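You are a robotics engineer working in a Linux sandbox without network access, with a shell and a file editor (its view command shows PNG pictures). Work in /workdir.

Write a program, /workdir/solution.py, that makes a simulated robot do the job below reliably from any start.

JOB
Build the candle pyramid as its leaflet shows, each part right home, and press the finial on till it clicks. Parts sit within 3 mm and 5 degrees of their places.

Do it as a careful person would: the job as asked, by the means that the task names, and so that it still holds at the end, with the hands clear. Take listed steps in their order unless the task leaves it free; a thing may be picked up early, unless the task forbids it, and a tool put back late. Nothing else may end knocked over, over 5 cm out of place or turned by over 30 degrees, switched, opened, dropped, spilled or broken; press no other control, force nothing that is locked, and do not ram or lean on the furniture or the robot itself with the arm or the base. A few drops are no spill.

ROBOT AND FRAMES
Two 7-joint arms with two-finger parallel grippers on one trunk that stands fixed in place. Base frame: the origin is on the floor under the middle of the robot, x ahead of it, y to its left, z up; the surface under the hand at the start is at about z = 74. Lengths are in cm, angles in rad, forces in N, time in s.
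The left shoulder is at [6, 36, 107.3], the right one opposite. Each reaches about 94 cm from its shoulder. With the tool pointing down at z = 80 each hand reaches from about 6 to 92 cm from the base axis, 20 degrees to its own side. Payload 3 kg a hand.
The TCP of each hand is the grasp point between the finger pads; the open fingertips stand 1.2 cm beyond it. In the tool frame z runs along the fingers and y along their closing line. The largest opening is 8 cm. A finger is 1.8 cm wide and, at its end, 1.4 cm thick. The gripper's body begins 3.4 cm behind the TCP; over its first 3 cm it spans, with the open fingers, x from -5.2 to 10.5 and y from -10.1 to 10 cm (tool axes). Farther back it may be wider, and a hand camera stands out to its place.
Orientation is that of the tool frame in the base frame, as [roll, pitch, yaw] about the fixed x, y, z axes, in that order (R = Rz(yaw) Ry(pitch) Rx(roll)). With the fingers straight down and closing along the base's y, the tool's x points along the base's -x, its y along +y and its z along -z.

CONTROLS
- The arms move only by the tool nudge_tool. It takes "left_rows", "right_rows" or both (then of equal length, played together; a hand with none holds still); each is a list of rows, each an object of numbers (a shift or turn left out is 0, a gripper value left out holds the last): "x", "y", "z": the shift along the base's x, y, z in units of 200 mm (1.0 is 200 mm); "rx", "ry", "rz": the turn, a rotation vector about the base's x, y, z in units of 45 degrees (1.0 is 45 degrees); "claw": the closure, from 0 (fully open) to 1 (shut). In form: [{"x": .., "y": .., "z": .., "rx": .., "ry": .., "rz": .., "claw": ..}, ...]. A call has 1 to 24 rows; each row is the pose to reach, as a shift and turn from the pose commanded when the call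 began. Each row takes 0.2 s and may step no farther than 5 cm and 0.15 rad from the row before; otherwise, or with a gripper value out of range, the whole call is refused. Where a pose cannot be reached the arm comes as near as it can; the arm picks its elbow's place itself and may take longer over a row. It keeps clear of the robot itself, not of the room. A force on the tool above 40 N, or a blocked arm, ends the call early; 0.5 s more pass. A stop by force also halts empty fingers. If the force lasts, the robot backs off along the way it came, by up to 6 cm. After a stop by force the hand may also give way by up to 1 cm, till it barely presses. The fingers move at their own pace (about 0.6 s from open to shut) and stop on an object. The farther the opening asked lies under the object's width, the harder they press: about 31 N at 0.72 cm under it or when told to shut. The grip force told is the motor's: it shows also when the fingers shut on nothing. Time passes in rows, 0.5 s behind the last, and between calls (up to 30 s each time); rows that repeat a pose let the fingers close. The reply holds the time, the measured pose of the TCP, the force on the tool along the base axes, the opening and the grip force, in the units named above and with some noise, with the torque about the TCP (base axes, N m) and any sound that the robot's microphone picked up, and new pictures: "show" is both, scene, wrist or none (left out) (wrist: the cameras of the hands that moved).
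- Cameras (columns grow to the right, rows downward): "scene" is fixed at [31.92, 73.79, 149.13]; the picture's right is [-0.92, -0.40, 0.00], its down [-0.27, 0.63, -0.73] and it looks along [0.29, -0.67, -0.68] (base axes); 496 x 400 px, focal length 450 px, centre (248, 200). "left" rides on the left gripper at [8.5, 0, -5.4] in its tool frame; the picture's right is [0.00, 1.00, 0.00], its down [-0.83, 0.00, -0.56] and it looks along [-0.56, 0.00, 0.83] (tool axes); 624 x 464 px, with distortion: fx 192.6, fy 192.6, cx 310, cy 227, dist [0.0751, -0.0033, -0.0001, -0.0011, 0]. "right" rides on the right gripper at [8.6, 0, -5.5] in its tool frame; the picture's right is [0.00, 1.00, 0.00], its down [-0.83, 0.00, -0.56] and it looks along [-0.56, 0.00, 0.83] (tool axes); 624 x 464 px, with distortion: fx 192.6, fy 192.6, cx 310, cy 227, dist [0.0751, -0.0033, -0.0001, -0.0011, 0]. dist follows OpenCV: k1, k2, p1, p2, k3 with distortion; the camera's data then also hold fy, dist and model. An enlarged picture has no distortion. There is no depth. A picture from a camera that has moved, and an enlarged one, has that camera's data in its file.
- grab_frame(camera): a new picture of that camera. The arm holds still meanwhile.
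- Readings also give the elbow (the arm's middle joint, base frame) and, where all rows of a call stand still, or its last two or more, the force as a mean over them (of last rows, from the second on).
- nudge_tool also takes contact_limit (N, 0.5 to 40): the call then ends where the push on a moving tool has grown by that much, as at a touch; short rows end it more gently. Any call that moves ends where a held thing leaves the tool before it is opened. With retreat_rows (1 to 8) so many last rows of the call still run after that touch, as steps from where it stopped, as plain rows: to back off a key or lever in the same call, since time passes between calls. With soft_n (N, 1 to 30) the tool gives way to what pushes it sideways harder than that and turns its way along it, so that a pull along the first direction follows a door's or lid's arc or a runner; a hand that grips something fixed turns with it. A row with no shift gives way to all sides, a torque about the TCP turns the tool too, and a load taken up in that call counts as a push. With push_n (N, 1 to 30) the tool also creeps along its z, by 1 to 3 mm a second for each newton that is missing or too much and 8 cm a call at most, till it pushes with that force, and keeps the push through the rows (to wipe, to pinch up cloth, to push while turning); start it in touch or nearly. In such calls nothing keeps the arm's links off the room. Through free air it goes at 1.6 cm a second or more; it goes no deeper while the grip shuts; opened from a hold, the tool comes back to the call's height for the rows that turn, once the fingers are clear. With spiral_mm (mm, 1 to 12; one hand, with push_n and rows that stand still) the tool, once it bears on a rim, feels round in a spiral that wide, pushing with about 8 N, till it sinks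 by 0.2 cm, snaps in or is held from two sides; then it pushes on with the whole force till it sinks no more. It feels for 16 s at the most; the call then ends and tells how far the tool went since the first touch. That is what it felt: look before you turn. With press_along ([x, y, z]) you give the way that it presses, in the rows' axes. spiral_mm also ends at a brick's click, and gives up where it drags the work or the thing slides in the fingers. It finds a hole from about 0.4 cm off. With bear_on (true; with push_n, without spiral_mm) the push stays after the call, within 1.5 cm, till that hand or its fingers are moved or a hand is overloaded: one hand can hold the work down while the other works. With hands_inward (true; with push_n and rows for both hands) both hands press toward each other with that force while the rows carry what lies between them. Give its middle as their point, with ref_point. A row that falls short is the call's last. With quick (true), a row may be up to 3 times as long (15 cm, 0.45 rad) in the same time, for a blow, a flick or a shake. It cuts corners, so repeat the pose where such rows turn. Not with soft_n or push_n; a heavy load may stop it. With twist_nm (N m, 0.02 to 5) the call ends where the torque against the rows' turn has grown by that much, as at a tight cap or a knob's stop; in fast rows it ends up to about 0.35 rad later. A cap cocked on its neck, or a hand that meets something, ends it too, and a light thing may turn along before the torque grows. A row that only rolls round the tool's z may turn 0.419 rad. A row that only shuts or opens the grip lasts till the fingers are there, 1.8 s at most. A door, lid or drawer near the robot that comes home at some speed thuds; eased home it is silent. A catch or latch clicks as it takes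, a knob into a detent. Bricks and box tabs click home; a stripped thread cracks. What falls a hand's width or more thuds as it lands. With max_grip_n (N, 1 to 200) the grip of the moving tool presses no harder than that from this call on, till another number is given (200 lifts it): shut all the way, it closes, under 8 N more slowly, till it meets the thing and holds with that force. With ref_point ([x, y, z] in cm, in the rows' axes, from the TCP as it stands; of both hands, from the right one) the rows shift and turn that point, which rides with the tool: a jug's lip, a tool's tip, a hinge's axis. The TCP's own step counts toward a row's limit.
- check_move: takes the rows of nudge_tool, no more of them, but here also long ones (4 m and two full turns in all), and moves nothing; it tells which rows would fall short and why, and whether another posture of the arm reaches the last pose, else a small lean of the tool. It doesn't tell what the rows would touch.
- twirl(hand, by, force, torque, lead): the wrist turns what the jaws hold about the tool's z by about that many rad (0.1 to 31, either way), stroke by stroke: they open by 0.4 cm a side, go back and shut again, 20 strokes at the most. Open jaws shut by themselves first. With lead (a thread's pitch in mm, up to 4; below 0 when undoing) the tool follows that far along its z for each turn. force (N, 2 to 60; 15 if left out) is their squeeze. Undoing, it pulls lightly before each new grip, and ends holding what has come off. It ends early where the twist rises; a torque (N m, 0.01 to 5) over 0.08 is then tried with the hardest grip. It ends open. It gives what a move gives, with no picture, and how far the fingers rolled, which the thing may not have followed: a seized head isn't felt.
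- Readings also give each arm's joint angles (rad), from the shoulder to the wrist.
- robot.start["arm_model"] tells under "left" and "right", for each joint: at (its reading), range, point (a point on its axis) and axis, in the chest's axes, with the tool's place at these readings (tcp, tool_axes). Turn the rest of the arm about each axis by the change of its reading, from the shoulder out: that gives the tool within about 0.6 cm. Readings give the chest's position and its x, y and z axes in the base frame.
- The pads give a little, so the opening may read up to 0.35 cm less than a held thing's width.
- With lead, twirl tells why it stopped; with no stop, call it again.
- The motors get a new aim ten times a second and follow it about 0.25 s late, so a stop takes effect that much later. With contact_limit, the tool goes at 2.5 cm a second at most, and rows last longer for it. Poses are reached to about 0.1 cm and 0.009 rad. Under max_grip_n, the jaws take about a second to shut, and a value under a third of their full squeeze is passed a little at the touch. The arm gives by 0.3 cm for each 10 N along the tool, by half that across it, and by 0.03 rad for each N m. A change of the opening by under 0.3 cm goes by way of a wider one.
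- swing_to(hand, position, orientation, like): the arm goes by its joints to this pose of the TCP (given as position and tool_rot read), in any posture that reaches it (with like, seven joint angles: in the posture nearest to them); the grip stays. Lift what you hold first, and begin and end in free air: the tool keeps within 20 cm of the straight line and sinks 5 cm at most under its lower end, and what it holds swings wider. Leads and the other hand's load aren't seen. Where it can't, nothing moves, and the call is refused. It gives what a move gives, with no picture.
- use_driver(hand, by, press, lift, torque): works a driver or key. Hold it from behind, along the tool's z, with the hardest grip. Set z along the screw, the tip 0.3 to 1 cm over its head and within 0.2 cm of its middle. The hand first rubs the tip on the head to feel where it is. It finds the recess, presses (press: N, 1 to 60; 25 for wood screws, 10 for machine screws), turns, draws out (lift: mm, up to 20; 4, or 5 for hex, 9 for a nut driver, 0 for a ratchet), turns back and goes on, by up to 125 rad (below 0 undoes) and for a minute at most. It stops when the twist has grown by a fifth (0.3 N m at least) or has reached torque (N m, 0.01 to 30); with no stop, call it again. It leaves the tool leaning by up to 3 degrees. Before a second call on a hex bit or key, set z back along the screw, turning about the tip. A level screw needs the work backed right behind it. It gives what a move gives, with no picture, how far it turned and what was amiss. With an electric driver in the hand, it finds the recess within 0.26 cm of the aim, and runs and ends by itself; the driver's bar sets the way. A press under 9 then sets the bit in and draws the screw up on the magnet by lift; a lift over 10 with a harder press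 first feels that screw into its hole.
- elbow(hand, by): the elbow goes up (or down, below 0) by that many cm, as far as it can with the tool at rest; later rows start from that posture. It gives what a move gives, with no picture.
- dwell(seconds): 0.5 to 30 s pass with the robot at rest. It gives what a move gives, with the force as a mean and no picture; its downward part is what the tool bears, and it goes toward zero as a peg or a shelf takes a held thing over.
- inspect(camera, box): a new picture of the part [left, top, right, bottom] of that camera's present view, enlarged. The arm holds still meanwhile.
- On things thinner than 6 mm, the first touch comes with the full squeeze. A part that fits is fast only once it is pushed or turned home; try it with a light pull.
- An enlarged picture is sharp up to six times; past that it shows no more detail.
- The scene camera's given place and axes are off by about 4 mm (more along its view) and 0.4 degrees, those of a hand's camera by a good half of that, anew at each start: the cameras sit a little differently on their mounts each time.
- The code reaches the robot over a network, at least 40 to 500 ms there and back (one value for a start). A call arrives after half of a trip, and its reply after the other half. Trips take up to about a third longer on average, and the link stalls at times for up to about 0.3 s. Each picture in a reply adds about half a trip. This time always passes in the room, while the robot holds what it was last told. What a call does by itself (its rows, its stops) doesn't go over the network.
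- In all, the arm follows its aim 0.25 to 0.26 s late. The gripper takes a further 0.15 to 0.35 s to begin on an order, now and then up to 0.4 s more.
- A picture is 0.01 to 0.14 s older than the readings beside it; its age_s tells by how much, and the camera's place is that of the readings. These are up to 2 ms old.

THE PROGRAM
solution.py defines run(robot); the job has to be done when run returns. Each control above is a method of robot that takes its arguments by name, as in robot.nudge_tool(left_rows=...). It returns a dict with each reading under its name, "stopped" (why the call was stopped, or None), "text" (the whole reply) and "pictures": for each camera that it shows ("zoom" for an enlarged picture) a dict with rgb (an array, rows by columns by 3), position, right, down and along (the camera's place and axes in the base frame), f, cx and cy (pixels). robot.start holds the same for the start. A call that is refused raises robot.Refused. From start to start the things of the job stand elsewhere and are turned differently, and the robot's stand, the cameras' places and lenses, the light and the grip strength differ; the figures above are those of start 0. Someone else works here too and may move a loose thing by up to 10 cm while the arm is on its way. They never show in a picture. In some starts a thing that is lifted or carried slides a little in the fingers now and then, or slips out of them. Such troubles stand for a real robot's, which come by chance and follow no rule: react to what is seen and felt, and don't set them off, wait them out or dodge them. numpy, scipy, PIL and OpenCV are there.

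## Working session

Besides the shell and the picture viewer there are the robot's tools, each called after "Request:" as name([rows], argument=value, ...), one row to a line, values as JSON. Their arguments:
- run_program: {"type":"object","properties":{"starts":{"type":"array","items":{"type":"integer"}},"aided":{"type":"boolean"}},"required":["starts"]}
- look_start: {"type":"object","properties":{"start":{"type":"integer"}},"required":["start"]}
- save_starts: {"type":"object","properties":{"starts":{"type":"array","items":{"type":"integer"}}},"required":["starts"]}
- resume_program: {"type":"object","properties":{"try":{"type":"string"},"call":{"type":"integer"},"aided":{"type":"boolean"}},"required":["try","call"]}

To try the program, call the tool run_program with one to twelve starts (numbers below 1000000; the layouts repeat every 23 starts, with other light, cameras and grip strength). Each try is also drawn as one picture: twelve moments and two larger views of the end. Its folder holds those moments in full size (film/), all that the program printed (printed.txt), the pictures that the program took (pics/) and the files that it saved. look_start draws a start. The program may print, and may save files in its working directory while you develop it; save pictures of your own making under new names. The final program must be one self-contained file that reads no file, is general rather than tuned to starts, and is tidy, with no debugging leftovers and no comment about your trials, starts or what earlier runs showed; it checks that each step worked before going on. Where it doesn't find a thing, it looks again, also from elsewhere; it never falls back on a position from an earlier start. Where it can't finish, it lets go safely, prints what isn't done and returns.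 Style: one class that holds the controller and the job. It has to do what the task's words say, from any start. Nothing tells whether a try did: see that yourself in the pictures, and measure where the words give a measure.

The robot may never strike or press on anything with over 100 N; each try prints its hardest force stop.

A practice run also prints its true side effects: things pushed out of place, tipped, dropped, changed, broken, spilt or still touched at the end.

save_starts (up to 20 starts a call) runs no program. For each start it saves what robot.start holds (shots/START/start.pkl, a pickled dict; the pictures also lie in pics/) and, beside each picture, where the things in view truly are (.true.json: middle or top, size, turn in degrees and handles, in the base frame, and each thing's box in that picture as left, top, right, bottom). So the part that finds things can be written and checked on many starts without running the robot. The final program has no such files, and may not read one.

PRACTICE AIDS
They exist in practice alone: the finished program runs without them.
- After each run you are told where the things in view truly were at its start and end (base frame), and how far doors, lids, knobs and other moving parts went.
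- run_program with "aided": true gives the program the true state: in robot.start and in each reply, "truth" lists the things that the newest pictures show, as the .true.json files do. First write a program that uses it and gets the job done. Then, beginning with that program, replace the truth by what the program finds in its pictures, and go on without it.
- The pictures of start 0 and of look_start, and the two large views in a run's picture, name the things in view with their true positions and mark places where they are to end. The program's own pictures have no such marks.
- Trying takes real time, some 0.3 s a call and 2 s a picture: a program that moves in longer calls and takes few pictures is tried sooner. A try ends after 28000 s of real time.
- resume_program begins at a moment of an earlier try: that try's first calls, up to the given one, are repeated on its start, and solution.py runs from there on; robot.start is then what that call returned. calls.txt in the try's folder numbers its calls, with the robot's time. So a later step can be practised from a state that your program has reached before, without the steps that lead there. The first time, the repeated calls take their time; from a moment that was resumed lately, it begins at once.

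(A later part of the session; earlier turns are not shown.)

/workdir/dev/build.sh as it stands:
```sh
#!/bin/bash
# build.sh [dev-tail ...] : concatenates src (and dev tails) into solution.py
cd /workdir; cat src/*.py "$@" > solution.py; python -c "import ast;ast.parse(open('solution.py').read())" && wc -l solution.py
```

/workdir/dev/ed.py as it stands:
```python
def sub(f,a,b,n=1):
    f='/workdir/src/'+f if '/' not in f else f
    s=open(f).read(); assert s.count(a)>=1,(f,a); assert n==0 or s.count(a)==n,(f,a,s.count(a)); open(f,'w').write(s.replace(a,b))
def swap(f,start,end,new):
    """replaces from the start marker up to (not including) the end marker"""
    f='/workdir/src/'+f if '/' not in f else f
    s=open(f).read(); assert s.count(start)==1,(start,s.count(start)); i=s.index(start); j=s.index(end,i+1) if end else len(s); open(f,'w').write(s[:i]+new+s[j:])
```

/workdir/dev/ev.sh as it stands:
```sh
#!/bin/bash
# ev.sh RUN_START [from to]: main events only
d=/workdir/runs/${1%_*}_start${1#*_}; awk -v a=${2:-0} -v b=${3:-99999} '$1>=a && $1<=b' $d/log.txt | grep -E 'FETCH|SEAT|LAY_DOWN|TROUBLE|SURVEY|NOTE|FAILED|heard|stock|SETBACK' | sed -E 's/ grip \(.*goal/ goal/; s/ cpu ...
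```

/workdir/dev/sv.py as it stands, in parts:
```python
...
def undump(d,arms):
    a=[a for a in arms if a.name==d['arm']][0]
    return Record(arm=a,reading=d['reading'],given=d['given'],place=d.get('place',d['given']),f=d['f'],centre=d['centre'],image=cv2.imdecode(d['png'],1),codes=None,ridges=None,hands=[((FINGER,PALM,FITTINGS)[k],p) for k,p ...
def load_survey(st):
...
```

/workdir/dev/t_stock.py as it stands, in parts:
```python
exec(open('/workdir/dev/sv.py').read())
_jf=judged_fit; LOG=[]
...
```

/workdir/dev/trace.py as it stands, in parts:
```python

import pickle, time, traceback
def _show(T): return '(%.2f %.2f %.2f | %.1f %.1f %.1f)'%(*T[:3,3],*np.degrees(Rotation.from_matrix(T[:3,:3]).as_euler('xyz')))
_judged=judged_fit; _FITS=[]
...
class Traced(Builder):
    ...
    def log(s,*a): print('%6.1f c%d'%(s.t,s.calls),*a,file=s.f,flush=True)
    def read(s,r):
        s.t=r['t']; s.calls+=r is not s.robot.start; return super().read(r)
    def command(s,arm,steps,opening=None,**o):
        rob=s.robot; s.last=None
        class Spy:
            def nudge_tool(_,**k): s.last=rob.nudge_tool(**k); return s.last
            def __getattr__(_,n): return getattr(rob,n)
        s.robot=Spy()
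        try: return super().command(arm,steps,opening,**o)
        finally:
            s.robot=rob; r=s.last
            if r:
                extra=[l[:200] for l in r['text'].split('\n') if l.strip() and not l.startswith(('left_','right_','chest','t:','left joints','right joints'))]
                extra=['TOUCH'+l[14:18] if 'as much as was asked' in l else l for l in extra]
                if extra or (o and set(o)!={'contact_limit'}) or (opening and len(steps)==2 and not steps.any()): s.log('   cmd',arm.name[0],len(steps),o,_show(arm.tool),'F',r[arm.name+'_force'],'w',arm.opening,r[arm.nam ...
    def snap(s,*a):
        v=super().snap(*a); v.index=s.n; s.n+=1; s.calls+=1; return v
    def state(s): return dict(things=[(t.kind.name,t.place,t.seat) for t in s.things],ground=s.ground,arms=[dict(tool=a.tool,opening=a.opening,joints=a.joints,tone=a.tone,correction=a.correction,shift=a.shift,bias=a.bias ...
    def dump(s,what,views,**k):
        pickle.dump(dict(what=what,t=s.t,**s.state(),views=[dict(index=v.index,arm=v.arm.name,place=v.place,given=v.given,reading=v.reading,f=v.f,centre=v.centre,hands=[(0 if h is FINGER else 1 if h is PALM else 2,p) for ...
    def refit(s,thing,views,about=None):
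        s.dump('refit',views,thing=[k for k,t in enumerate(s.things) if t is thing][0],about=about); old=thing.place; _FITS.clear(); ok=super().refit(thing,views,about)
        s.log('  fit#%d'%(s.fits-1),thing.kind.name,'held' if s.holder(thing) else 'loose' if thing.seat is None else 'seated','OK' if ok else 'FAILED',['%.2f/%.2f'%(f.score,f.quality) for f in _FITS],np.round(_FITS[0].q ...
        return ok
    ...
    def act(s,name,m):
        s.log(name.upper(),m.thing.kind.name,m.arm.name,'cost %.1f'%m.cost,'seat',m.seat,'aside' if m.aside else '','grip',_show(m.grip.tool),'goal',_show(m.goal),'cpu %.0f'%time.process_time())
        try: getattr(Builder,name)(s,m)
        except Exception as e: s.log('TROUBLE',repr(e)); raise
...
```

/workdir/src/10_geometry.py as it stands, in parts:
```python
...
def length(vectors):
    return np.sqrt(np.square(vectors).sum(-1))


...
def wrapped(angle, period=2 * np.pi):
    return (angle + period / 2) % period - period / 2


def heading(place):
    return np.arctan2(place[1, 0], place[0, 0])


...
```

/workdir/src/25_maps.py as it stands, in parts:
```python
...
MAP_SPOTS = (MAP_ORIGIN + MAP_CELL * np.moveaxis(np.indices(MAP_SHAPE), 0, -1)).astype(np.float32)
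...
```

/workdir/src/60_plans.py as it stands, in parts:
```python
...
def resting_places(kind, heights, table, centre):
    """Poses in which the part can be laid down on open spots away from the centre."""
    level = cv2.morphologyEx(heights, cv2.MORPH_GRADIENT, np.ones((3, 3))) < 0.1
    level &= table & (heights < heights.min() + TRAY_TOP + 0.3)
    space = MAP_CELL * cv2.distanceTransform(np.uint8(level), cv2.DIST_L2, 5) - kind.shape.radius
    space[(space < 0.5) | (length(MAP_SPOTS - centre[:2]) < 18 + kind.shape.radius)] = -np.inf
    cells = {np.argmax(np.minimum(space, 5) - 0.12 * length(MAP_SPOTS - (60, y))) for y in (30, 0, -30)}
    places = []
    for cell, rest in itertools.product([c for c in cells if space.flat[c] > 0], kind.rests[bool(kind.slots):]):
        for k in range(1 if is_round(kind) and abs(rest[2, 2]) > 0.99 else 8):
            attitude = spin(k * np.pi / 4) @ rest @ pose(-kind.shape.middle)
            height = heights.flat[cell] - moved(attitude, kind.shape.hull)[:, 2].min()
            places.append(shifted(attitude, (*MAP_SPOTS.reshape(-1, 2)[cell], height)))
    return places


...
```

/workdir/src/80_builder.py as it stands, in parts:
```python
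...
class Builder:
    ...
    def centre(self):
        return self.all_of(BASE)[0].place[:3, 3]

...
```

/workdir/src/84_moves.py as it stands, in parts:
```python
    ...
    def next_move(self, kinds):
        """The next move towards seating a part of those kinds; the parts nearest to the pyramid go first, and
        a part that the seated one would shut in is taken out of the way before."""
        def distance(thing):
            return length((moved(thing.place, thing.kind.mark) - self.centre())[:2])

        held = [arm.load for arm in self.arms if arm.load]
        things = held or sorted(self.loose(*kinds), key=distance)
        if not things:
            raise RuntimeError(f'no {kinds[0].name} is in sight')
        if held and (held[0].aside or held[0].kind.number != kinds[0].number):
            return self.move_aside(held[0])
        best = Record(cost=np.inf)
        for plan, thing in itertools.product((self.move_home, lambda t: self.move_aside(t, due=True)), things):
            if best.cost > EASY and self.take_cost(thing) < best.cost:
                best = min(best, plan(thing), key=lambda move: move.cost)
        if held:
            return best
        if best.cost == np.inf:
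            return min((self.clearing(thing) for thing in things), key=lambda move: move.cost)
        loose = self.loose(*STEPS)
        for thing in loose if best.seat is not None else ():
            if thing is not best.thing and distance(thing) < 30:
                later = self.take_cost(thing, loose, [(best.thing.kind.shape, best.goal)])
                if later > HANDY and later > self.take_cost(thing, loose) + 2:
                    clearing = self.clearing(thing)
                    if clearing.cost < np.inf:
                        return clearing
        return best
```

```bash
cd /workdir; cat > /tmp/e.py <<'EOF'
exec(open('/workdir/dev/ed.py').read())
sub('60_plans.py','''    """Poses in which the part can be laid down on open spots away from the centre."""''','''    """Poses in which the part can be laid down on open spots that are neither near the centre nor behind it."""''')
sub('60_plans.py','''    space[(space < 0.5) | (length(MAP_SPOTS - centre[:2]) < 18 + kind.shape.radius)] = -np.inf''','''    space[(space < 0.5) | (length(np.minimum(MAP_SPOTS - centre[:2], (0, np.inf))) < 18 + kind.shape.radius)] = -np.inf''')
sub('84_moves.py','''            if thing is not best.thing and distance(thing) < 30:''','''            if thing is not best.thing and not thing.aside and distance(thing) < 30:''')
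EOF
python /tmp/e.py; export OMP_NUM_THREADS=1; (timeout 900 python dev/mock.py 0 2 3 4 5 6 > /tmp/t1.txt 2>&1 &) ; (timeout 900 python dev/mock.py 7 8 9 10 11 22 > /tmp/t2.txt 2>&1 &); 
cat > /tmp/e2.py <<'EOF'
f='/workdir/dev/trace.py'; s=open(f).read()
s=s.replace("""    def read(s,r):
        s.t=r['t']; s.calls+=r is not s.robot.start; return super().read(r)
""","""    def read(s,r):
        s.t=r['t']; s.calls+=r is not s.robot.start; return super().read(r)
    def attempt(s,action):
        if s.t>LIMIT: raise SystemError('time')
        def logged():
            try: action()
            except Exception as e: s.log('SETBACK',repr(e)[:200]); raise
        return super().attempt(logged)
    def advance(s):
        if s.t>LIMIT: raise SystemError('time')
        super().advance()
    def straighten(s,arm,c):
        old=arm.joints; n=s.calls; super().straighten(arm,c)
        if s.calls>n: s.log('   straighten',arm.name,'%.1f'%c,np.round(old,1),np.round(arm.joints,1))
    def clings(s,arm,thing):
        r=super().clings(arm,thing)
        if r: s.log('  CLINGS',thing.kind.name)
        return r
    def sound(s,p): s.log('  sound',np.round(p)); return super().sound(p)
    def find_spin(s,thing,views):
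        old=thing.place; super().find_spin(thing,views); s.log('  spin',thing.kind.name,'%.1f'%np.degrees(wrapped(heading(thing.place)-heading(old))))
    def draw_in(s,*a): s.log('  DRAW'); super().draw_in(*a)
""")
s=s.replace("import pickle, time, traceback","import pickle, time, traceback\nLIMIT=1900")
s=s.replace("grip',_show(m.grip.tool),'goal'","grip',_show(m.grip.tool),'skew %.2f'%m.skew,'asp',_show(m.aspect)[16:],'goal'")
open(f,'w').write(s)
f='/workdir/dev/rp.py'; s=open(f).read(); s=s.replace("codes=None,ridges=None,","codes=None,ridges=None,surface=None,"); open(f,'w').write(s)
f='/workdir/dev/sv.py'; s=open(f).read()
if 'surface' not in s: s=s.replace("ridges=None","ridges=None,surface=None"); open(f,'w').write(s)
EOF
python /tmp/e2.py; cat dev/t_stock.py; cat dev/sv.py; sed -i 's/FETCH|SEAT|/CLINGS|DRAW|FETCH|SEAT|/' dev/ev.sh
```

```text
exec(open('/workdir/dev/sv.py').read())
_jf=judged_fit; LOG=[]
def judged_fit(shape,*a,**k):
    f=_jf(shape,*a,**k); LOG.append((shape,f)); return f
def stock(st,verbose=True):
    b,vs=load_survey(st); near=vs[8:12]; vs=vs[:8]; t=time.process_time(); LOG.clear()
    for a in b.arms: a.tone=table_tone([v for v in vs if v.arm is a])
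    mark_known(vs,[]); b.table=table_cells(vs,74); b.search(BASE,vs,b.table); base=b.things[0]
    base.place=calibrate(b.arms,vs,base.place); c0=[np.r_[a.correction[:3,3],100*turn_of(a.correction)] for a in b.arms]
    b.take_stock(vs); t=time.process_time()-t
    o=[]
    for k in [BASE,VANE_TRAY,CANDLE_TRAY,LEAFLET]+STEPS:
        mine=[f for s,f in LOG if s is k.shape]; th=b.all_of(k)
        got=[f.score for f in mine if any(f.place is x.place for x in th)] or [max([f.score for f in mine],default=0)]
        false=[f.score for f in mine if all(length(moved(f.place,k.shape.middle)-moved(x.place,k.shape.middle))>1.5 for x in th)]
        o.append('%s%s %d/%d'%('!!!!' if b.missing(k) else '',k.name[:4],100*min(got),100*max(false,default=0)))
    print(st,'%.1fs'%t,*o,sep='|')
    if verbose:
        for v in near: v.place=shifted(v.given@v.arm.correction,v.arm.shift)
        B=calibrate(b.arms,vs+near,base.place)
        for a,c in zip(b.arms,c0): print('   ',c,np.r_[a.correction[:3,3],100*turn_of(a.correction)],a.shift,a.bias)
        print('   ',show(base.place),show(B),np.array(fit_shape(BASE.shape,B,vs+near,[],.1,FLAT).qualities))
    return b,vs
def top(b):
    h=b.heights(); im=cv2.applyColorMap(np.uint8(np.clip(np.sqrt((h-74).clip(0))*55,0,255)),cv2.COLORMAP_VIRIDIS); im[~b.table]//=2; im[b.clutter>74.3,2]=255
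    return im[60:380][::-1,::-1]
if __name__=='__main__':
    ims=[]
    for st in map(int,sys.argv[2:]):
        b,vs=stock(st,sys.argv[1]=='v'); ims.append(top(b)); pickle.dump(dict(things=[(t.kind.name,t.place) for t in b.things],clutter=b.clutter,table=b.table),open('/workdir/dev/lay%d.pkl'%(st%23),'wb'))
    while len(ims)%3: ims.append(ims[0]*0)
    cv2.imwrite('/tmp/a.png',np.vstack([np.hstack(ims[i:i+3]) for i in range(0,len(ims),3)]))
exec(open('/workdir/dev/load.py').read())
def undump(d,arms):
    a=[a for a in arms if a.name==d['arm']][0]
    return Record(arm=a,reading=d['reading'],given=d['given'],place=d.get('place',d['given']),f=d['f'],centre=d['centre'],image=cv2.imdecode(d['png'],1),codes=None,ridges=None,surface=None,hands=[((FINGER,PALM,FITTINGS)[k],p) for k,p in d['hands']])
def load_survey(st):
    d=pickle.load(open(sorted(glob.glob('/workdir/runs/*_start%d/survey.pkl'%st))[-1],'rb')); b=Builder(Record(start=d['start'])); return b,[undump(v,b.arms) for v in d['views']]
```

```bash
cd /workdir; dev/build.sh dev/trace.py
```

```text
2078 solution.py
```

Request:
run_program(starts=[37,39,42,24,38,36,33,31])

```text
start 37: the program ran to its end; ended at 1426 s after 720 calls; force stops 0; side effects: pyr hub is still touched; picture: runs/020_start37/film.png
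truly, at the start (base frame, cm): pyramid base middle [66.0, 5.0, 76.6], turned -90.0 degrees; turntable middle [63.6, 36.3, 83.4], turned 154.0 degrees; wooden fir tree middle [54.8, 49.9, 77.0], turned 107.0 degrees; wooden toadstool middle [49.4, 27.7, 77.2], turned 139.0 degrees; wooden acorn middle [48.9, 16.5, 76.6], turned -13.0 degrees; candle middle [76.0, 41.0, 78.1], turned -90.0 degrees; candle middle [76.0, 35.5, 78.1], turned -90.0 degrees; candle middle [76.0, 30.0, 78.1], turned -90.0 degrees; candle middle [76.0, 24.5, 78.1], turned -90.0 degrees; turned pillar middle [63.5, 24.5, 81.9], turned -90.0 degrees; turned pillar middle [69.5, 24.5, 81.9], turned -90.0 degrees; bridge bar middle [60.5, -39.7, 75.4], turned 84.0 degrees; vane hub middle [76.9, -37.2, 75.6], turned -152.0 degrees; vane middle [48.3, 4.5, 74.7], turned 105.0 degrees; vane middle [46.0, -23.7, 74.7], turned 84.0 degrees; vane middle [61.8, -18.7, 76.7], turned -91.0 degrees
truly, at the end (base frame, cm): pyramid base middle [66.0, 5.0, 76.6], turned -90.0 degrees; turntable middle [66.0, 5.0, 84.9], turned -15.0 degrees; wooden fir tree middle [65.0, 1.2, 80.2], turned -89.0 degrees; wooden toadstool middle [69.9, 6.1, 79.5], turned 115.0 degrees; wooden acorn middle [63.1, 7.9, 79.8], turned -42.0 degrees; candle middle [59.4, 10.5, 79.6], turned -179.0 degrees; candle middle [59.4, -0.5, 79.6], turned 90.0 degrees; candle middle [72.6, -0.5, 79.6], turned 15.0 degrees; candle middle [72.5, 10.6, 79.6], turned 31.0 degrees; turned pillar middle [66.0, -2.8, 81.7], turned -160.0 degrees; turned pillar middle [66.0, 12.8, 81.7], turned -76.0 degrees; bridge bar middle [66.0, 5.1, 87.9], turned -90.0 degrees; vane hub middle [45.9, -42.1, 105.8], turned -89.0 degrees; vane middle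 [48.3, 4.5, 74.7], turned 105.0 degrees; vane middle [46.0, -23.7, 74.7], turned 84.0 degrees; vane middle [61.8, -18.7, 76.7], turned -91.0 degrees
Setback: the turntable is not where it was expected
Setback: the turntable is not where it was expected
Setback: the turntable is not where it was expected
Setback: the turntable is not where it was expected
Setback: no grip brings the fir tree home
Setback: no grip brings the fir tree home
Setback: no grip brings the fir tree home
Setback: no grip brings the fir tree home
Setback: no grip brings the fir tree home
Setback: no grip brings the fir tree home
Setback: no grip brings the fir tree home
Setback: no grip brings the fir tree home
Setback: no grip brings the fir tree home
Setback: no grip brings the fir tree home
Not done: fir tree, toadstool, acorn, hub, vane, finial.
t 1425 cpu 197

start 39: the program ran to its end; ended at 1534 s after 792 calls; force stops 0; side effects: none; picture: runs/020_start39/film.png
truly, at the start (base frame, cm): pyramid base middle [64.3, 6.4, 76.6], turned 173.0 degrees; turntable middle [86.2, 19.8, 82.9], turned 175.0 degrees; wooden fir tree middle [48.4, 15.9, 77.0], turned -71.0 degrees; wooden toadstool middle [68.4, 43.9, 77.2], turned 176.0 degrees; wooden acorn middle [48.7, 25.2, 77.5], turned -74.0 degrees; candle middle [76.0, 41.0, 78.1], turned -90.0 degrees; candle middle [76.0, 35.5, 78.1], turned -90.0 degrees; candle middle [76.0, 30.0, 78.1], turned -90.0 degrees; candle middle [76.0, 24.5, 78.1], turned -90.0 degrees; turned pillar middle [63.5, 24.5, 81.9], turned -90.0 degrees; turned pillar middle [69.5, 24.5, 81.9], turned -90.0 degrees; bridge bar middle [70.9, -37.9, 75.4], turned -122.0 degrees; vane hub middle [48.6, -25.6, 75.8], turned -125.0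 degrees; vane middle [47.1, -13.8, 75.2], turned 104.0 degrees; vane middle [55.8, -43.4, 74.7], turned 170.0 degrees; vane middle [61.4, -17.5, 76.7], turned -90.0 degrees
truly, at the end (base frame, cm): pyramid base middle [64.3, 6.4, 76.6], turned 173.0 degrees; turntable middle [64.3, 6.4, 84.9], turned -19.0 degrees; wooden fir tree middle [61.7, 9.5, 80.2], turned 144.0 degrees; wooden toadstool middle [63.0, 2.7, 79.5], turned -154.0 degrees; wooden acorn middle [68.2, 7.2, 79.8], turned -71.0 degrees; candle middle [59.7, 13.7, 79.6], turned 141.0 degrees; candle middle [58.0, 0.6, 79.6], turned 7.0 degrees; candle middle [70.5, 12.3, 79.6], turned 82.0 degrees; candle middle [69.0, -0.8, 79.6], turned -143.0 degrees; turned pillar middle [72.0, 5.5, 81.7], turned -125.0 degrees; turned pillar middle [56.6, 7.4, 81.7], turned 86.0 degrees; bridge bar middle [64.3, 6.4, 87.9], turned 173.0 degrees; vane hub middle [64.3, 6.4, 91.4], turned -81.0 degrees; vane middle [70.8, -44.1, 74.7], turned -92.0 degrees; vane middle [55.8, -43.4, 74.7], turned 170.0 degrees; vane middle [57.8, 35.4, 75.6], turned -47.0 degrees
Setback: the vane is not where it was expected
Setback: the hub is not where it was expected
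Setback: no fir tree is in sight
Setback: no grip brings the hub home
Setback: no hub is in sight
Setback: no grip brings the fir tree home
Setback: no grip brings the fir tree home
Setback: no grip brings the fir tree home
Setback: no grip brings the fir tree home
Setback: no grip brings the fir tree home
Setback: no grip brings the fir tree home
Setback: no grip brings the fir tree home
Setback: no grip brings the fir tree home
Setback: no grip brings the fir tree home
Not done: fir tree, toadstool, acorn, hub, vane, finial.
t 1534 cpu 386

start 42: the program ran to its end; ended at 1918 s after 967 calls; force stops 0; side effects: pyr acorn is still touched; picture: runs/020_start42/film.png
truly, at the start (base frame, cm): pyramid base middle [75.8, 11.4, 76.6], turned 2.0 degrees; turntable middle [68.3, 44.3, 83.4], turned 92.0 degrees; wooden fir tree middle [52.1, 45.6, 77.0], turned -97.0 degrees; wooden toadstool middle [63.5, 29.6, 77.2], turned 100.0 degrees; wooden acorn middle [56.3, 34.0, 77.5], turned -139.0 degrees; candle middle [82.6, 46.4, 78.1], turned -91.0 degrees; candle middle [82.5, 40.9, 78.1], turned -91.0 degrees; candle middle [82.4, 35.4, 78.1], turned -91.0 degrees; candle middle [82.3, 29.9, 78.1], turned -91.0 degrees; turned pillar middle [69.8, 30.1, 81.9], turned -91.0 degrees; turned pillar middle [75.8, 30.0, 81.9], turned -91.0 degrees; bridge bar middle [78.0, -34.4, 75.3], turned -94.0 degrees; vane hub middle [54.8, -23.5, 75.8], turned 167.0 degrees; vane middle [55.8, -13.0, 76.7], turned -90.0 degrees; vane middle [61.0, -13.0, 76.7], turned -90.0 degrees; vane middle [66.2, -13.0, 76.7], turned -90.0 degrees
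truly, at the end (base frame, cm): pyramid base middle [75.8, 11.5, 76.6], turned 2.0 degrees; turntable middle [75.8, 11.4, 84.9], turned -164.0 degrees; wooden fir tree middle [74.7, 15.3, 80.2], turned 167.0 degrees; wooden toadstool middle [73.1, 8.5, 79.5], turned 116.0 degrees; wooden acorn middle [62.4, 38.4, 81.0], turned 107.0 degrees; candle middle [82.6, 46.4, 78.1], turned -91.0 degrees; candle middle [82.5, 40.9, 78.1], turned -91.0 degrees; candle middle [82.4, 35.4, 78.1], turned -91.0 degrees; candle middle [82.3, 29.9, 78.1], turned -91.0 degrees; turned pillar middle [69.8, 30.1, 81.9], turned -91.0 degrees; turned pillar middle [75.8, 30.0, 81.9], turned -91.0 degrees; bridge bar middle [78.0, -34.4, 75.3], turned -94.0 degrees; vane hub middle [54.8, -23.5, 75.8], turned 167.0 degrees; vane middle [55.8, -13.0, 76.7], turned -90.0 degrees; vane middle [61.0, -13.0, 76.7], turned -90.0 degrees; vane middle [66.2, -13.0, 76.7], turned -90.0 degrees
~~~~~~~~~~~~~^^^^^^^^
  File "solution.py", line 1960, in attempt
    action()
    ~~~~~~^^
  File "solution.py", line 2011, in logged
    try: action()
         ~~~~~~^^
  File "solution.py", line 1973, in work
    self.advance()
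    ~~~~~~~~~~~~^^
  File "solution.py", line 2015, in advance
    if s.t>LIMIT: raise SystemError('time')
                  ^^^^^^^^^^^^^^^^^^^^^^^^^
SystemError: time

t 1918 cpu 430

start 24: the program ran to its end; ended at 1542 s after 745 calls; force stops 1, the hardest at 52 N; side effects: none; picture: runs/020_start24/film.png
truly, at the start (base frame, cm): pyramid base middle [67.2, 9.6, 76.6], turned -91.0 degrees; turntable middle [63.4, 39.2, 83.4], turned -95.0 degrees; wooden fir tree middle [47.1, 49.6, 77.0], turned -73.0 degrees; wooden toadstool middle [49.7, 17.2, 76.3], turned -28.0 degrees; wooden acorn middle [52.4, 10.3, 76.6], turned 67.0 degrees; candle middle [79.1, 46.7, 78.1], turned -92.0 degrees; candle middle [78.9, 41.2, 78.1], turned -92.0 degrees; candle middle [78.7, 35.7, 78.1], turned -92.0 degrees; candle middle [78.6, 30.2, 78.1], turned -92.0 degrees; turned pillar middle [66.1, 30.6, 81.9], turned -92.0 degrees; turned pillar middle [72.1, 30.4, 81.9], turned -92.0 degrees; bridge bar middle [70.7, -23.8, 75.6], turned 3.0 degrees; vane hub middle [57.1, -25.8, 75.8], turned -174.0 degrees; vane middle [51.6, -12.3, 76.7], turned -87.0 degrees; vane middle [56.7, -12.0, 76.7], turned -87.0 degrees; vane middle [61.9, -11.8, 76.7], turned -87.0 degrees
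truly, at the end (base frame, cm): pyramid base middle [68.1, 11.6, 76.6], turned -101.0 degrees; turntable middle [68.1, 11.6, 84.9], turned 63.0 degrees; wooden fir tree middle [71.6, 9.8, 80.2], turned -167.0 degrees; wooden toadstool middle [67.9, 15.7, 79.5], turned 108.0 degrees; wooden acorn middle [64.7, 9.5, 79.8], turned 41.0 degrees; candle middle [60.6, 7.5, 79.6], turned -131.0 degrees; candle middle [62.7, 18.3, 79.6], turned -11.0 degrees; candle middle [73.5, 4.9, 79.6], turned 147.0 degrees; turned pillar middle [69.5, 19.3, 81.7], turned -10.0 degrees; turned pillar middle [66.6, 4.0, 81.7], turned -72.0 degrees; bridge bar middle [68.1, 11.6, 87.9], turned 79.0 degrees; vane hub middle [68.1, 11.6, 91.4], turned -83.0 degrees; vane middle [51.4, -12.3, 76.7], turned -87.0 degrees; vane middle [56.6, -12.0, 76.7], turned -87.0 degrees; vane middle [60.7, 41.6, 75.6], turned -92.0 degrees; vane middle [67.2, 18.6, 92.2], turned 97.0 degrees
Setback: the turntable slipped out of the fingers
Setback: the vane is not where it was expected
Setback: no acorn is in sight
Setback: the hub is not where it was expected
Setback: the left arm was stopped on its way
Setback: the hub is not where it was expected
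Setback: no grip brings the pillar home
Setback: no pillar is in sight
Setback: no grip brings the fir tree home
Setback: no turntable is in sight
Setback: no grip brings the fir tree home
Setback: no grip brings the fir tree home
Setback: no grip brings the fir tree home
Setback: no grip brings the fir tree home
Setback: no grip brings the fir tree home
Not done: fir tree, toadstool, acorn, pillar, hub, vane, finial.
t 1542 cpu 358

start 38: the program ran to its end; ended at 1673 s after 879 calls; force stops 0; side effects: none; picture: runs/020_start38/film.png
truly, at the start (base frame, cm): pyramid base middle [66.0, 0.0, 76.6], turned -90.0 degrees; turntable middle [63.0, 32.2, 83.4], turned -179.0 degrees; wooden fir tree middle [58.0, 16.4, 77.9], turned 44.0 degrees; wooden toadstool middle [47.5, 8.7, 76.3], turned 50.0 degrees; wooden acorn middle [46.3, 20.9, 76.6], turned 55.0 degrees; candle middle [76.0, 36.0, 78.1], turned -90.0 degrees; candle middle [76.0, 30.5, 78.1], turned -90.0 degrees; candle middle [76.0, 25.0, 78.1], turned -90.0 degrees; candle middle [76.0, 19.5, 78.1], turned -90.0 degrees; turned pillar middle [63.5, 19.5, 81.9], turned -90.0 degrees; turned pillar middle [69.5, 19.5, 81.9], turned -90.0 degrees; bridge bar middle [68.2, -40.5, 75.6], turned -127.0 degrees; vane hub middle [46.5, -46.5, 74.9], turned 138.0 degrees; vane middle [51.0, -22.5, 76.7], turned -90.0 degrees; vane middle [56.2, -22.5, 76.7], turned -90.0 degrees; vane middle [48.5, -1.3, 74.7], turned 60.0 degrees
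truly, at the end (base frame, cm): pyramid base middle [65.9, 0.1, 76.6], turned -90.0 degrees; turntable middle [65.9, 0.1, 84.9], turned 52.0 degrees; wooden fir tree middle [62.2, -1.4, 80.2], turned -13.0 degrees; wooden toadstool middle [69.0, -2.4, 79.5], turned 1.0 degrees; wooden acorn middle [66.5, 4.1, 79.8], turned 178.0 degrees; candle middle [72.5, -5.5, 79.6], turned 105.0 degrees; candle middle [59.4, 5.6, 79.6], turned 78.0 degrees; candle middle [72.5, 5.6, 79.6], turned 88.0 degrees; candle middle [59.4, -5.4, 79.6], turned -136.0 degrees; turned pillar middle [65.9, 7.9, 81.7], turned -27.0 degrees; turned pillar middle [65.9, -7.7, 81.7], turned -31.0 degrees; bridge bar middle [66.0, 0.1, 87.9], turned -90.0 degrees; vane hub middle [65.9, 0.0, 91.4], turned 128.0 degrees; vane middle [59.9, 30.7, 75.6], turned -93.0 degrees; vane middle [72.9, 1.0, 92.2], turned 8.0 degrees; vane middle [70.3, -5.5, 92.1], turned -52.0 degrees
Setback: the turntable is not where it was expected
Setback: the hub is not where it was expected
Setback: no grip brings the hub home
Setback: no candle is in sight
Setback: no candle is in sight
Setback: no grip brings the toadstool home
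Setback: no grip brings the fir tree home
Setback: no grip brings the fir tree home
Setback: no grip brings the fir tree home
Setback: no grip brings the fir tree home
Setback: no grip brings the fir tree home
Setback: no grip brings the fir tree home
Setback: no grip brings the fir tree home
Setback: no grip brings the fir tree home
Not done: fir tree, toadstool, acorn, candle, pillar, hub, vane, finial.
t 1672 cpu 321

start 36: the program ran to its end; ended at 1710 s after 938 calls; force stops 0; side effects: none; picture: runs/020_start36/film.png
truly, at the start (base frame, cm): pyramid base middle [65.5, -3.6, 76.6], turned -91.0 degrees; turntable middle [65.5, 27.5, 83.4], turned -90.0 degrees; wooden fir tree middle [56.7, 12.2, 77.9], turned -46.0 degrees; wooden toadstool middle [88.5, 20.9, 76.3], turned -23.0 degrees; wooden acorn middle [46.4, 27.3, 76.6], turned -78.0 degrees; candle middle [76.0, 31.0, 78.1], turned -90.0 degrees; candle middle [76.0, 25.5, 78.1], turned -90.0 degrees; candle middle [76.0, 20.0, 78.1], turned -90.0 degrees; candle middle [76.0, 14.5, 78.1], turned -90.0 degrees; turned pillar middle [63.5, 14.5, 81.9], turned -90.0 degrees; turned pillar middle [69.5, 14.5, 81.9], turned -90.0 degrees; bridge bar middle [64.5, -45.0, 75.6], turned -103.0 degrees; vane hub middle [53.4, -44.9, 75.8], turned -61.0 degrees; vane middle [46.1, -28.8, 74.9], turned -88.0 degrees; vane middle [48.0, -9.4, 74.7], turned 64.0 degrees; vane middle [84.2, -6.8, 74.7], turned -28.0 degrees
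truly, at the end (base frame, cm): pyramid base middle [65.5, -3.6, 76.6], turned -91.0 degrees; turntable middle [65.5, -3.6, 84.9], turned -135.0 degrees; wooden fir tree middle [69.4, -2.5, 80.2], turned 59.0 degrees; wooden toadstool middle [62.6, -0.8, 79.5], turned -47.0 degrees; wooden acorn middle [64.5, -7.5, 79.8], turned -19.0 degrees; candle middle [72.1, -9.2, 79.6], turned -2.0 degrees; candle middle [59.0, 2.0, 79.6], turned -154.0 degrees; candle middle [58.9, -9.1, 79.6], turned -164.0 degrees; candle middle [72.2, 1.8, 79.6], turned -165.0 degrees; turned pillar middle [65.4, -11.4, 81.7], turned 62.0 degrees; turned pillar middle [65.6, 4.2, 81.7], turned -98.0 degrees; bridge bar middle [65.6, -3.7, 87.9], turned -91.0 degrees; vane hub middle [65.5, -3.6, 91.4], turned 167.0 degrees; vane middle [70.4, 1.4, 92.5], turned 47.0 degrees; vane middle [58.7, -2.0, 92.5], turned 166.0 degrees; vane middle [67.5, -10.4, 92.0], turned -74.0 degrees
solution.py:2061: UserWarning: Gimbal lock detected. Setting third angle to zero since it is not possible to uniquely determine all angles.
  def fetch(s,m): s.act('fetch',m)
solution.py:2063: UserWarning: Gimbal lock detected. Setting third angle to zero since it is not possible to uniquely determine all angles.
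  def lay_down(s,m): s.act('lay_down',m)
Setback: something is in the way of the vane
Setback: the hub is not where it was expected
Setback: no acorn is in sight
Setback: no grip brings the acorn home
Setback: no grip brings the acorn home
Setback: no grip brings the fir tree home
Setback: no grip brings the toadstool home
Setback: no grip brings the fir tree home
Setback: no grip brings the fir tree home
Setback: the toadstool is not where it was expected
Setback: no grip brings the fir tree home
Setback: no grip brings the fir tree home
Setback: no grip brings the fir tree home
Setback: no grip brings the fir tree home
Not done: fir tree, toadstool, acorn, candle, pillar, hub, vane, finial.
t 1710 cpu 392

start 33: the program ran to its end; ended at 1738 s after 910 calls; force stops 0; side effects: none; picture: runs/020_start33/film.png
truly, at the start (base frame, cm): pyramid base middle [66.0, 10.0, 76.6], turned -90.0 degrees; turntable middle [64.3, 43.6, 83.4], turned -2.0 degrees; wooden fir tree middle [49.4, 45.2, 77.9], turned -42.0 degrees; wooden toadstool middle [87.9, 37.1, 76.3], turned 75.0 degrees; wooden acorn middle [58.4, 33.0, 77.5], turned -150.0 degrees; candle middle [76.0, 46.0, 78.1], turned -90.0 degrees; candle middle [76.0, 40.5, 78.1], turned -90.0 degrees; candle middle [76.0, 35.0, 78.1], turned -90.0 degrees; candle middle [76.0, 29.5, 78.1], turned -90.0 degrees; turned pillar middle [63.5, 29.5, 81.9], turned -90.0 degrees; turned pillar middle [69.5, 29.5, 81.9], turned -90.0 degrees; bridge bar middle [69.5, -25.0, 75.6], turned 0.0 degrees; vane hub middle [51.3, -36.2, 74.9], turned 88.0 degrees; vane middle [66.3, -34.9, 74.7], turned -148.0 degrees; vane middle [45.3, 1.6, 74.5], turned -149.0 degrees; vane middle [61.4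, -12.5, 76.7], turned -90.0 degrees
truly, at the end (base frame, cm): pyramid base middle [65.9, 10.1, 76.6], turned -90.0 degrees; turntable middle [66.5, 9.2, 87.7], turned 78.0 degrees; wooden fir tree middle [70.3, 8.3, 82.9], turned -7.0 degrees; wooden toadstool middle [65.2, 12.9, 82.3], turned -40.0 degrees; wooden acorn middle [63.7, 6.3, 82.6], turned -72.0 degrees; candle middle [59.3, 15.6, 79.6], turned -3.0 degrees; candle middle [59.4, 4.6, 79.6], turned 0.0 degrees; candle middle [72.5, 4.6, 79.6], turned 78.0 degrees; candle middle [72.5, 15.6, 79.6], turned -151.0 degrees; turned pillar middle [66.2, 17.5, 81.7], turned 56.0 degrees; turned pillar middle [66.2, 1.9, 81.7], turned -126.0 degrees; bridge bar middle [66.5, 9.3, 88.0], turned 90.0 degrees; vane hub middle [66.7, 9.2, 94.2], turned -43.0 degrees; vane middle [66.3, -34.9, 74.7], turned -148.0 degrees; vane middle [71.8, 4.4, 94.9], turned -42.0 degrees; vane middle [59.5, -19.1, 75.6], turned 44.0 degrees
Setback: the left arm fell short of its aim
Setback: the hub is not where it was expected
Setback: no turntable is in sight
Setback: no turntable is in sight
Setback: no turntable is in sight
Setback: no turntable is in sight
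Setback: no turntable is in sight
Setback: no turntable is in sight
Setback: no turntable is in sight
Setback: no turntable is in sight
Setback: no turntable is in sight
Setback: no turntable is in sight
Setback: no turntable is in sight
Setback: no turntable is in sight
Not done: turntable, fir tree, toadstool, acorn, candle, pillar, bridge bar, hub, vane, finial.
t 1738 cpu 459

start 31: the program ran to its end; ended at 1437 s after 823 calls; force stops 0; side effects: none; picture: runs/020_start31/film.png
truly, at the start (base frame, cm): pyramid base middle [58.2, 5.9, 76.6], turned -88.0 degrees; turntable middle [61.1, 39.4, 83.4], turned 66.0 degrees; wooden fir tree middle [55.0, 20.6, 77.9], turned 8.0 degrees; wooden toadstool middle [84.2, 18.3, 76.3], turned -75.0 degrees; wooden acorn middle [43.3, 30.3, 76.6], turned 14.0 degrees; candle middle [76.0, 41.0, 78.1], turned -90.0 degrees; candle middle [76.0, 35.5, 78.1], turned -90.0 degrees; candle middle [76.0, 30.0, 78.1], turned -90.0 degrees; candle middle [76.0, 24.5, 78.1], turned -90.0 degrees; turned pillar middle [63.5, 24.5, 81.9], turned -90.0 degrees; turned pillar middle [69.5, 24.5, 81.9], turned -90.0 degrees; bridge bar middle [62.3, -39.4, 75.3], turned 72.0 degrees; vane hub middle [50.4, -32.1, 75.8], turned -78.0 degrees; vane middle [48.0, -19.4, 75.3], turned 105.0 degrees; vane middle [56.2, -17.5, 76.7], turned -90.0 degrees; vane middle [61.4, -17.5, 76.7], turned -90.0 degrees
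truly, at the end (base frame, cm): pyramid base middle [58.2, 5.9, 76.6], turned -88.0 degrees; turntable middle [58.2, 5.9, 84.9], turned -163.0 degrees; wooden fir tree middle [57.1, 9.8, 80.2], turned -15.0 degrees; wooden toadstool middle [55.5, 3.1, 79.5], turned 18.0 degrees; wooden acorn middle [62.1, 5.0, 79.8], turned -92.0 degrees; candle middle [51.4, 11.3, 79.6], turned 108.0 degrees; candle middle [51.8, 0.1, 79.6], turned -122.0 degrees; candle middle [65.0, 0.6, 79.6], turned 2.0 degrees; candle middle [64.6, 11.6, 79.6], turned -54.0 degrees; turned pillar middle [58.0, 13.7, 81.7], turned 50.0 degrees; turned pillar middle [58.5, -1.9, 81.7], turned -119.0 degrees; bridge bar middle [58.3, 6.0, 87.9], turned 92.0 degrees; vane hub middle [58.2, 5.9, 91.4], turned -119.0 degrees; vane middle [65.2, 6.1, 92.2], turned 1.0 degrees; vane middle [51.2, 5.7, 92.4], turned -179.0 degrees; vane middle [54.8, -0.2, 92.2], turned -119.0 degrees
Setback: the hub is not where it was expected
Setback: no fir tree is in sight
Setback: no fir tree is in sight
Setback: no fir tree is in sight
Setback: no fir tree is in sight
Setback: no fir tree is in sight
Setback: no fir tree is in sight
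Setback: no turntable is in sight
Setback: no turntable is in sight
Setback: no turntable is in sight
Setback: no turntable is in sight
Setback: no turntable is in sight
Setback: the base is not in sight
Setback: no turntable is in sight
Not done: turntable, fir tree, toadstool, acorn, candle, hub, vane, finial.
t 1437 cpu 240
```

```bash
cd /workdir; cut -c1-200 /tmp/t1.txt /tmp/t2.txt | grep -v built; dev/ev.sh 020_31 0 1150 | grep -v 'FETCH\|SEAT [tfacpb]' | cut -c1-150 | head -60
```

```text
0 cpu 87 sim 828 bad 0 turL0 firL10 acoR2p toaL2p canL0p canL0 canL0 canL1 pilL0 pilL0 vanL*26v briR2 hubR0 vanR3 vanR3 vanL2p vanL4 finL*14v vanR3p vanL2p finR3ppp
2 cpu 46 sim 789 bad 0 vanL*30v turL1 toaL3 firR6p acoL7 canL1 canL0p canL0 canL0 pilL0p pilL0 briR2p hubR1 vanL2p vanL2p vanL2 vanR3p vanL2p vanL6 finL1pp
Setback: no grip brings the vane home
3 cpu 90 sim 744 bad 32 turL0 acoR2p firL5p toaL~14v toaL3 canL0p canL0 canL0 canL0 pilL0p pilL0 briR2p hubR0 vanR9v vanL2p vanR2p vanL3p vanR3p vanR3
4 cpu 83 sim 865 bad 38 vanL/*36pv turL0 firL2 toaL~10pv toaR2p acoL11p canL1 canL0 canL0p canL1 pilL0 pilL0p briR2p hubR1 vanR3 vanL8pv vanL2 vanR3p vanR8 vanL3p vanL3 finR1ppp
7 cpu 133 sim 999 bad 0 turL0 acoR2p toaR5p firL*10v firL*8v firL*8v firL*8v firL*8v firL*8v firL*8v firL*8v firL*8v firL*8v firL*8v firL*8v firL*8v firL*8v firL*8v firL*8v firL*8v firL*8v firL*8v fir
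8 cpu 64 sim 751 bad 0 turL0 firR2p acoR2 toaL5p canL0p canL0 canL0 canL1 pilL0 pilL0p briR2p hubR1 vanL9p? vanL4 vanL2p vanR3p vanR3 vanR3 finR6pp
9 cpu 49 sim 790 bad 0 vanL*16v turL0 toaL2 acoL4 firL8p? canL1 canL0p canL0 canL0 pilL0p pilL0 briR2p hubL1p vanR2p vanR2p vanR2 vanR2 vanR3 vanL7p finR1ppp
   0.0 SURVEY
  20.4 stock#0 missing []
  54.3 stock#24 missing []
 121.0   NOTE turntable 0 off [0.03 0.02 0.03] 0.1 deg
 181.6   NOTE fir tree 0 off [-0.01  0.04  0.05] 0.2 deg
 240.7   NOTE acorn 0 off [ 0.04 -0.01  0.04] 0.6 deg
 291.7   NOTE toadstool 0 off [ 0.07 -0.16  0.05] 3.0 deg
 336.5   NOTE candle 2 off [-0.03 -0.01  0.03] 0.1 deg
 396.4   NOTE candle 0 off [0.01 0.03 0.03] 0.2 deg
 445.9   NOTE candle 1 off [-0.1   0.07  0.07] 1.3 deg
 490.0   NOTE candle 3 off [ 0.01 -0.    0.03] 0.3 deg
 531.4   NOTE pillar 1 off [-0. -0.  0.] 0.1 deg
 577.8   NOTE pillar 0 off [ 0.   -0.02 -0.  ] 0.3 deg
 629.9   NOTE bridge bar 0 off [ 0.03  0.   -0.02] 0.5 deg
 650.7 SEAT hub right cost 0.0 seat 0  goal (58.26 5.89 90.51 | 0.3 -0.2 1.7)
 676.7   NOTE hub 0 off [0.01 0.02 0.01] 0.0 deg
 705.6 LAY_DOWN vane left cost 9.2 seat None  goal (54.16 38.65 76.10 | -37.0 8.0 -45.0)
 746.1 SEAT vane left cost 4.0 seat 0  goal (60.31 6.01 92.31 | -0.0 -0.0 1.8)
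 774.9   NOTE vane 0 off [0. 0. 0.] 0.0 deg
 796.5 SEAT vane left cost 0.0 seat 3  goal (56.31 5.98 92.40 | -0.4 -1.7 -178.2)
 819.5   NOTE vane 3 off [0. 0. 0.] 0.0 deg
 841.7 SEAT vane right cost 1.2 seat 4  goal (57.36 4.20 92.35 | -0.4 -0.1 -118.3)
 864.1   NOTE vane 4 off [0. 0. 0.] 0.0 deg
 880.1 SEAT vane left cost 1.2 seat 1  goal (59.26 7.65 92.36 | 0.7 -1.4 60.6)
 911.9   NOTE vane 1 off [0. 0. 0.] 0.0 deg
 941.5 SEAT vane right cost 1.2 seat 5  goal (57.21 7.72 92.33 | -0.9 -0.3 121.2)
 955.4 SEAT vane right cost 4.1 seat 2  goal (59.33 4.25 92.33 | 0.4 0.0 -58.8)
 979.0   NOTE vane 2 off [0. 0. 0.] 0.0 deg
 999.1 SEAT vane right cost 1.2 seat 5  goal (57.27 7.62 92.42 | -0.2 -0.8 122.1)
1011.9   fit#190 hub seated FAILED  (58.29 5.91 90.60 | -1.1 -0.4 172.4)
1011.9 TROUBLE ('the hub is not where it was expected')
1011.9 SETBACK ('the hub is not where it was expected')
1015.1 LAY_DOWN vane right cost 9.7 seat None aside goal (63.54 -21.03 76.01 | -16.0 8.0 -135.0)
1029.6   CLINGS vane
1033.5   CLINGS vane
1036.7   CLINGS vane
1043.1 SURVEY
1068.5   fit#197 fir tree seated FAILED  (57.13 9.79 77.19 | 0.0 -0.1 -26.5)
1068.5   fit#207 hub seated FAILED  (58.26 5.93 90.59 | -1.1 -0.3 172.5)
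1068.5   fit#208 vane loose FAILED  (76.46 42.17 92.81 | 1.6 3.2 53.3)
1068.5   fit#209 vane loose FAILED  (65.10 15.50 92.34 | -4.8 2.0 -7.3)
1068.5   fit#211 vane loose FAILED  (40.33 -29.89 91.66 | 0.2 2.9 -126.6)
1068.5   fit#212 vane loose FAILED  (48.48 -17.20 91.78 | -0.6 4.9 -67.3)
1068.5   fit#213 vane loose FAILED  (50.50 -5.77 92.03 | -1.2 3.2 172.7)
1068.5 stock#215 missing ['fir tree', 'hub', 'vane']
1068.5 SETBACK ('no fir tree is in sight')
1068.5 SURVEY
1101.7   fit#222 acorn seated FAILED  (62.19 5.05 77.17 | -0.0 0.2 165.2)
1101.7 stock#232 missing ['fir tree', 'acorn', 'hub', 'vane']
1101.7 SETBACK ('no fir tree is in sight')
1101.7 SURVEY
1131.2   fit#242 candle seated FAILED  (51.92 0.21 76.39 | 0.0 -0.0 2.7)
1131.2 stock#248 missing ['fir tree', 'acorn', 'candle', 'hub', 'vane']
1131.2 SETBACK ('no fir tree is in sight')
1131.2 SURVEY
```

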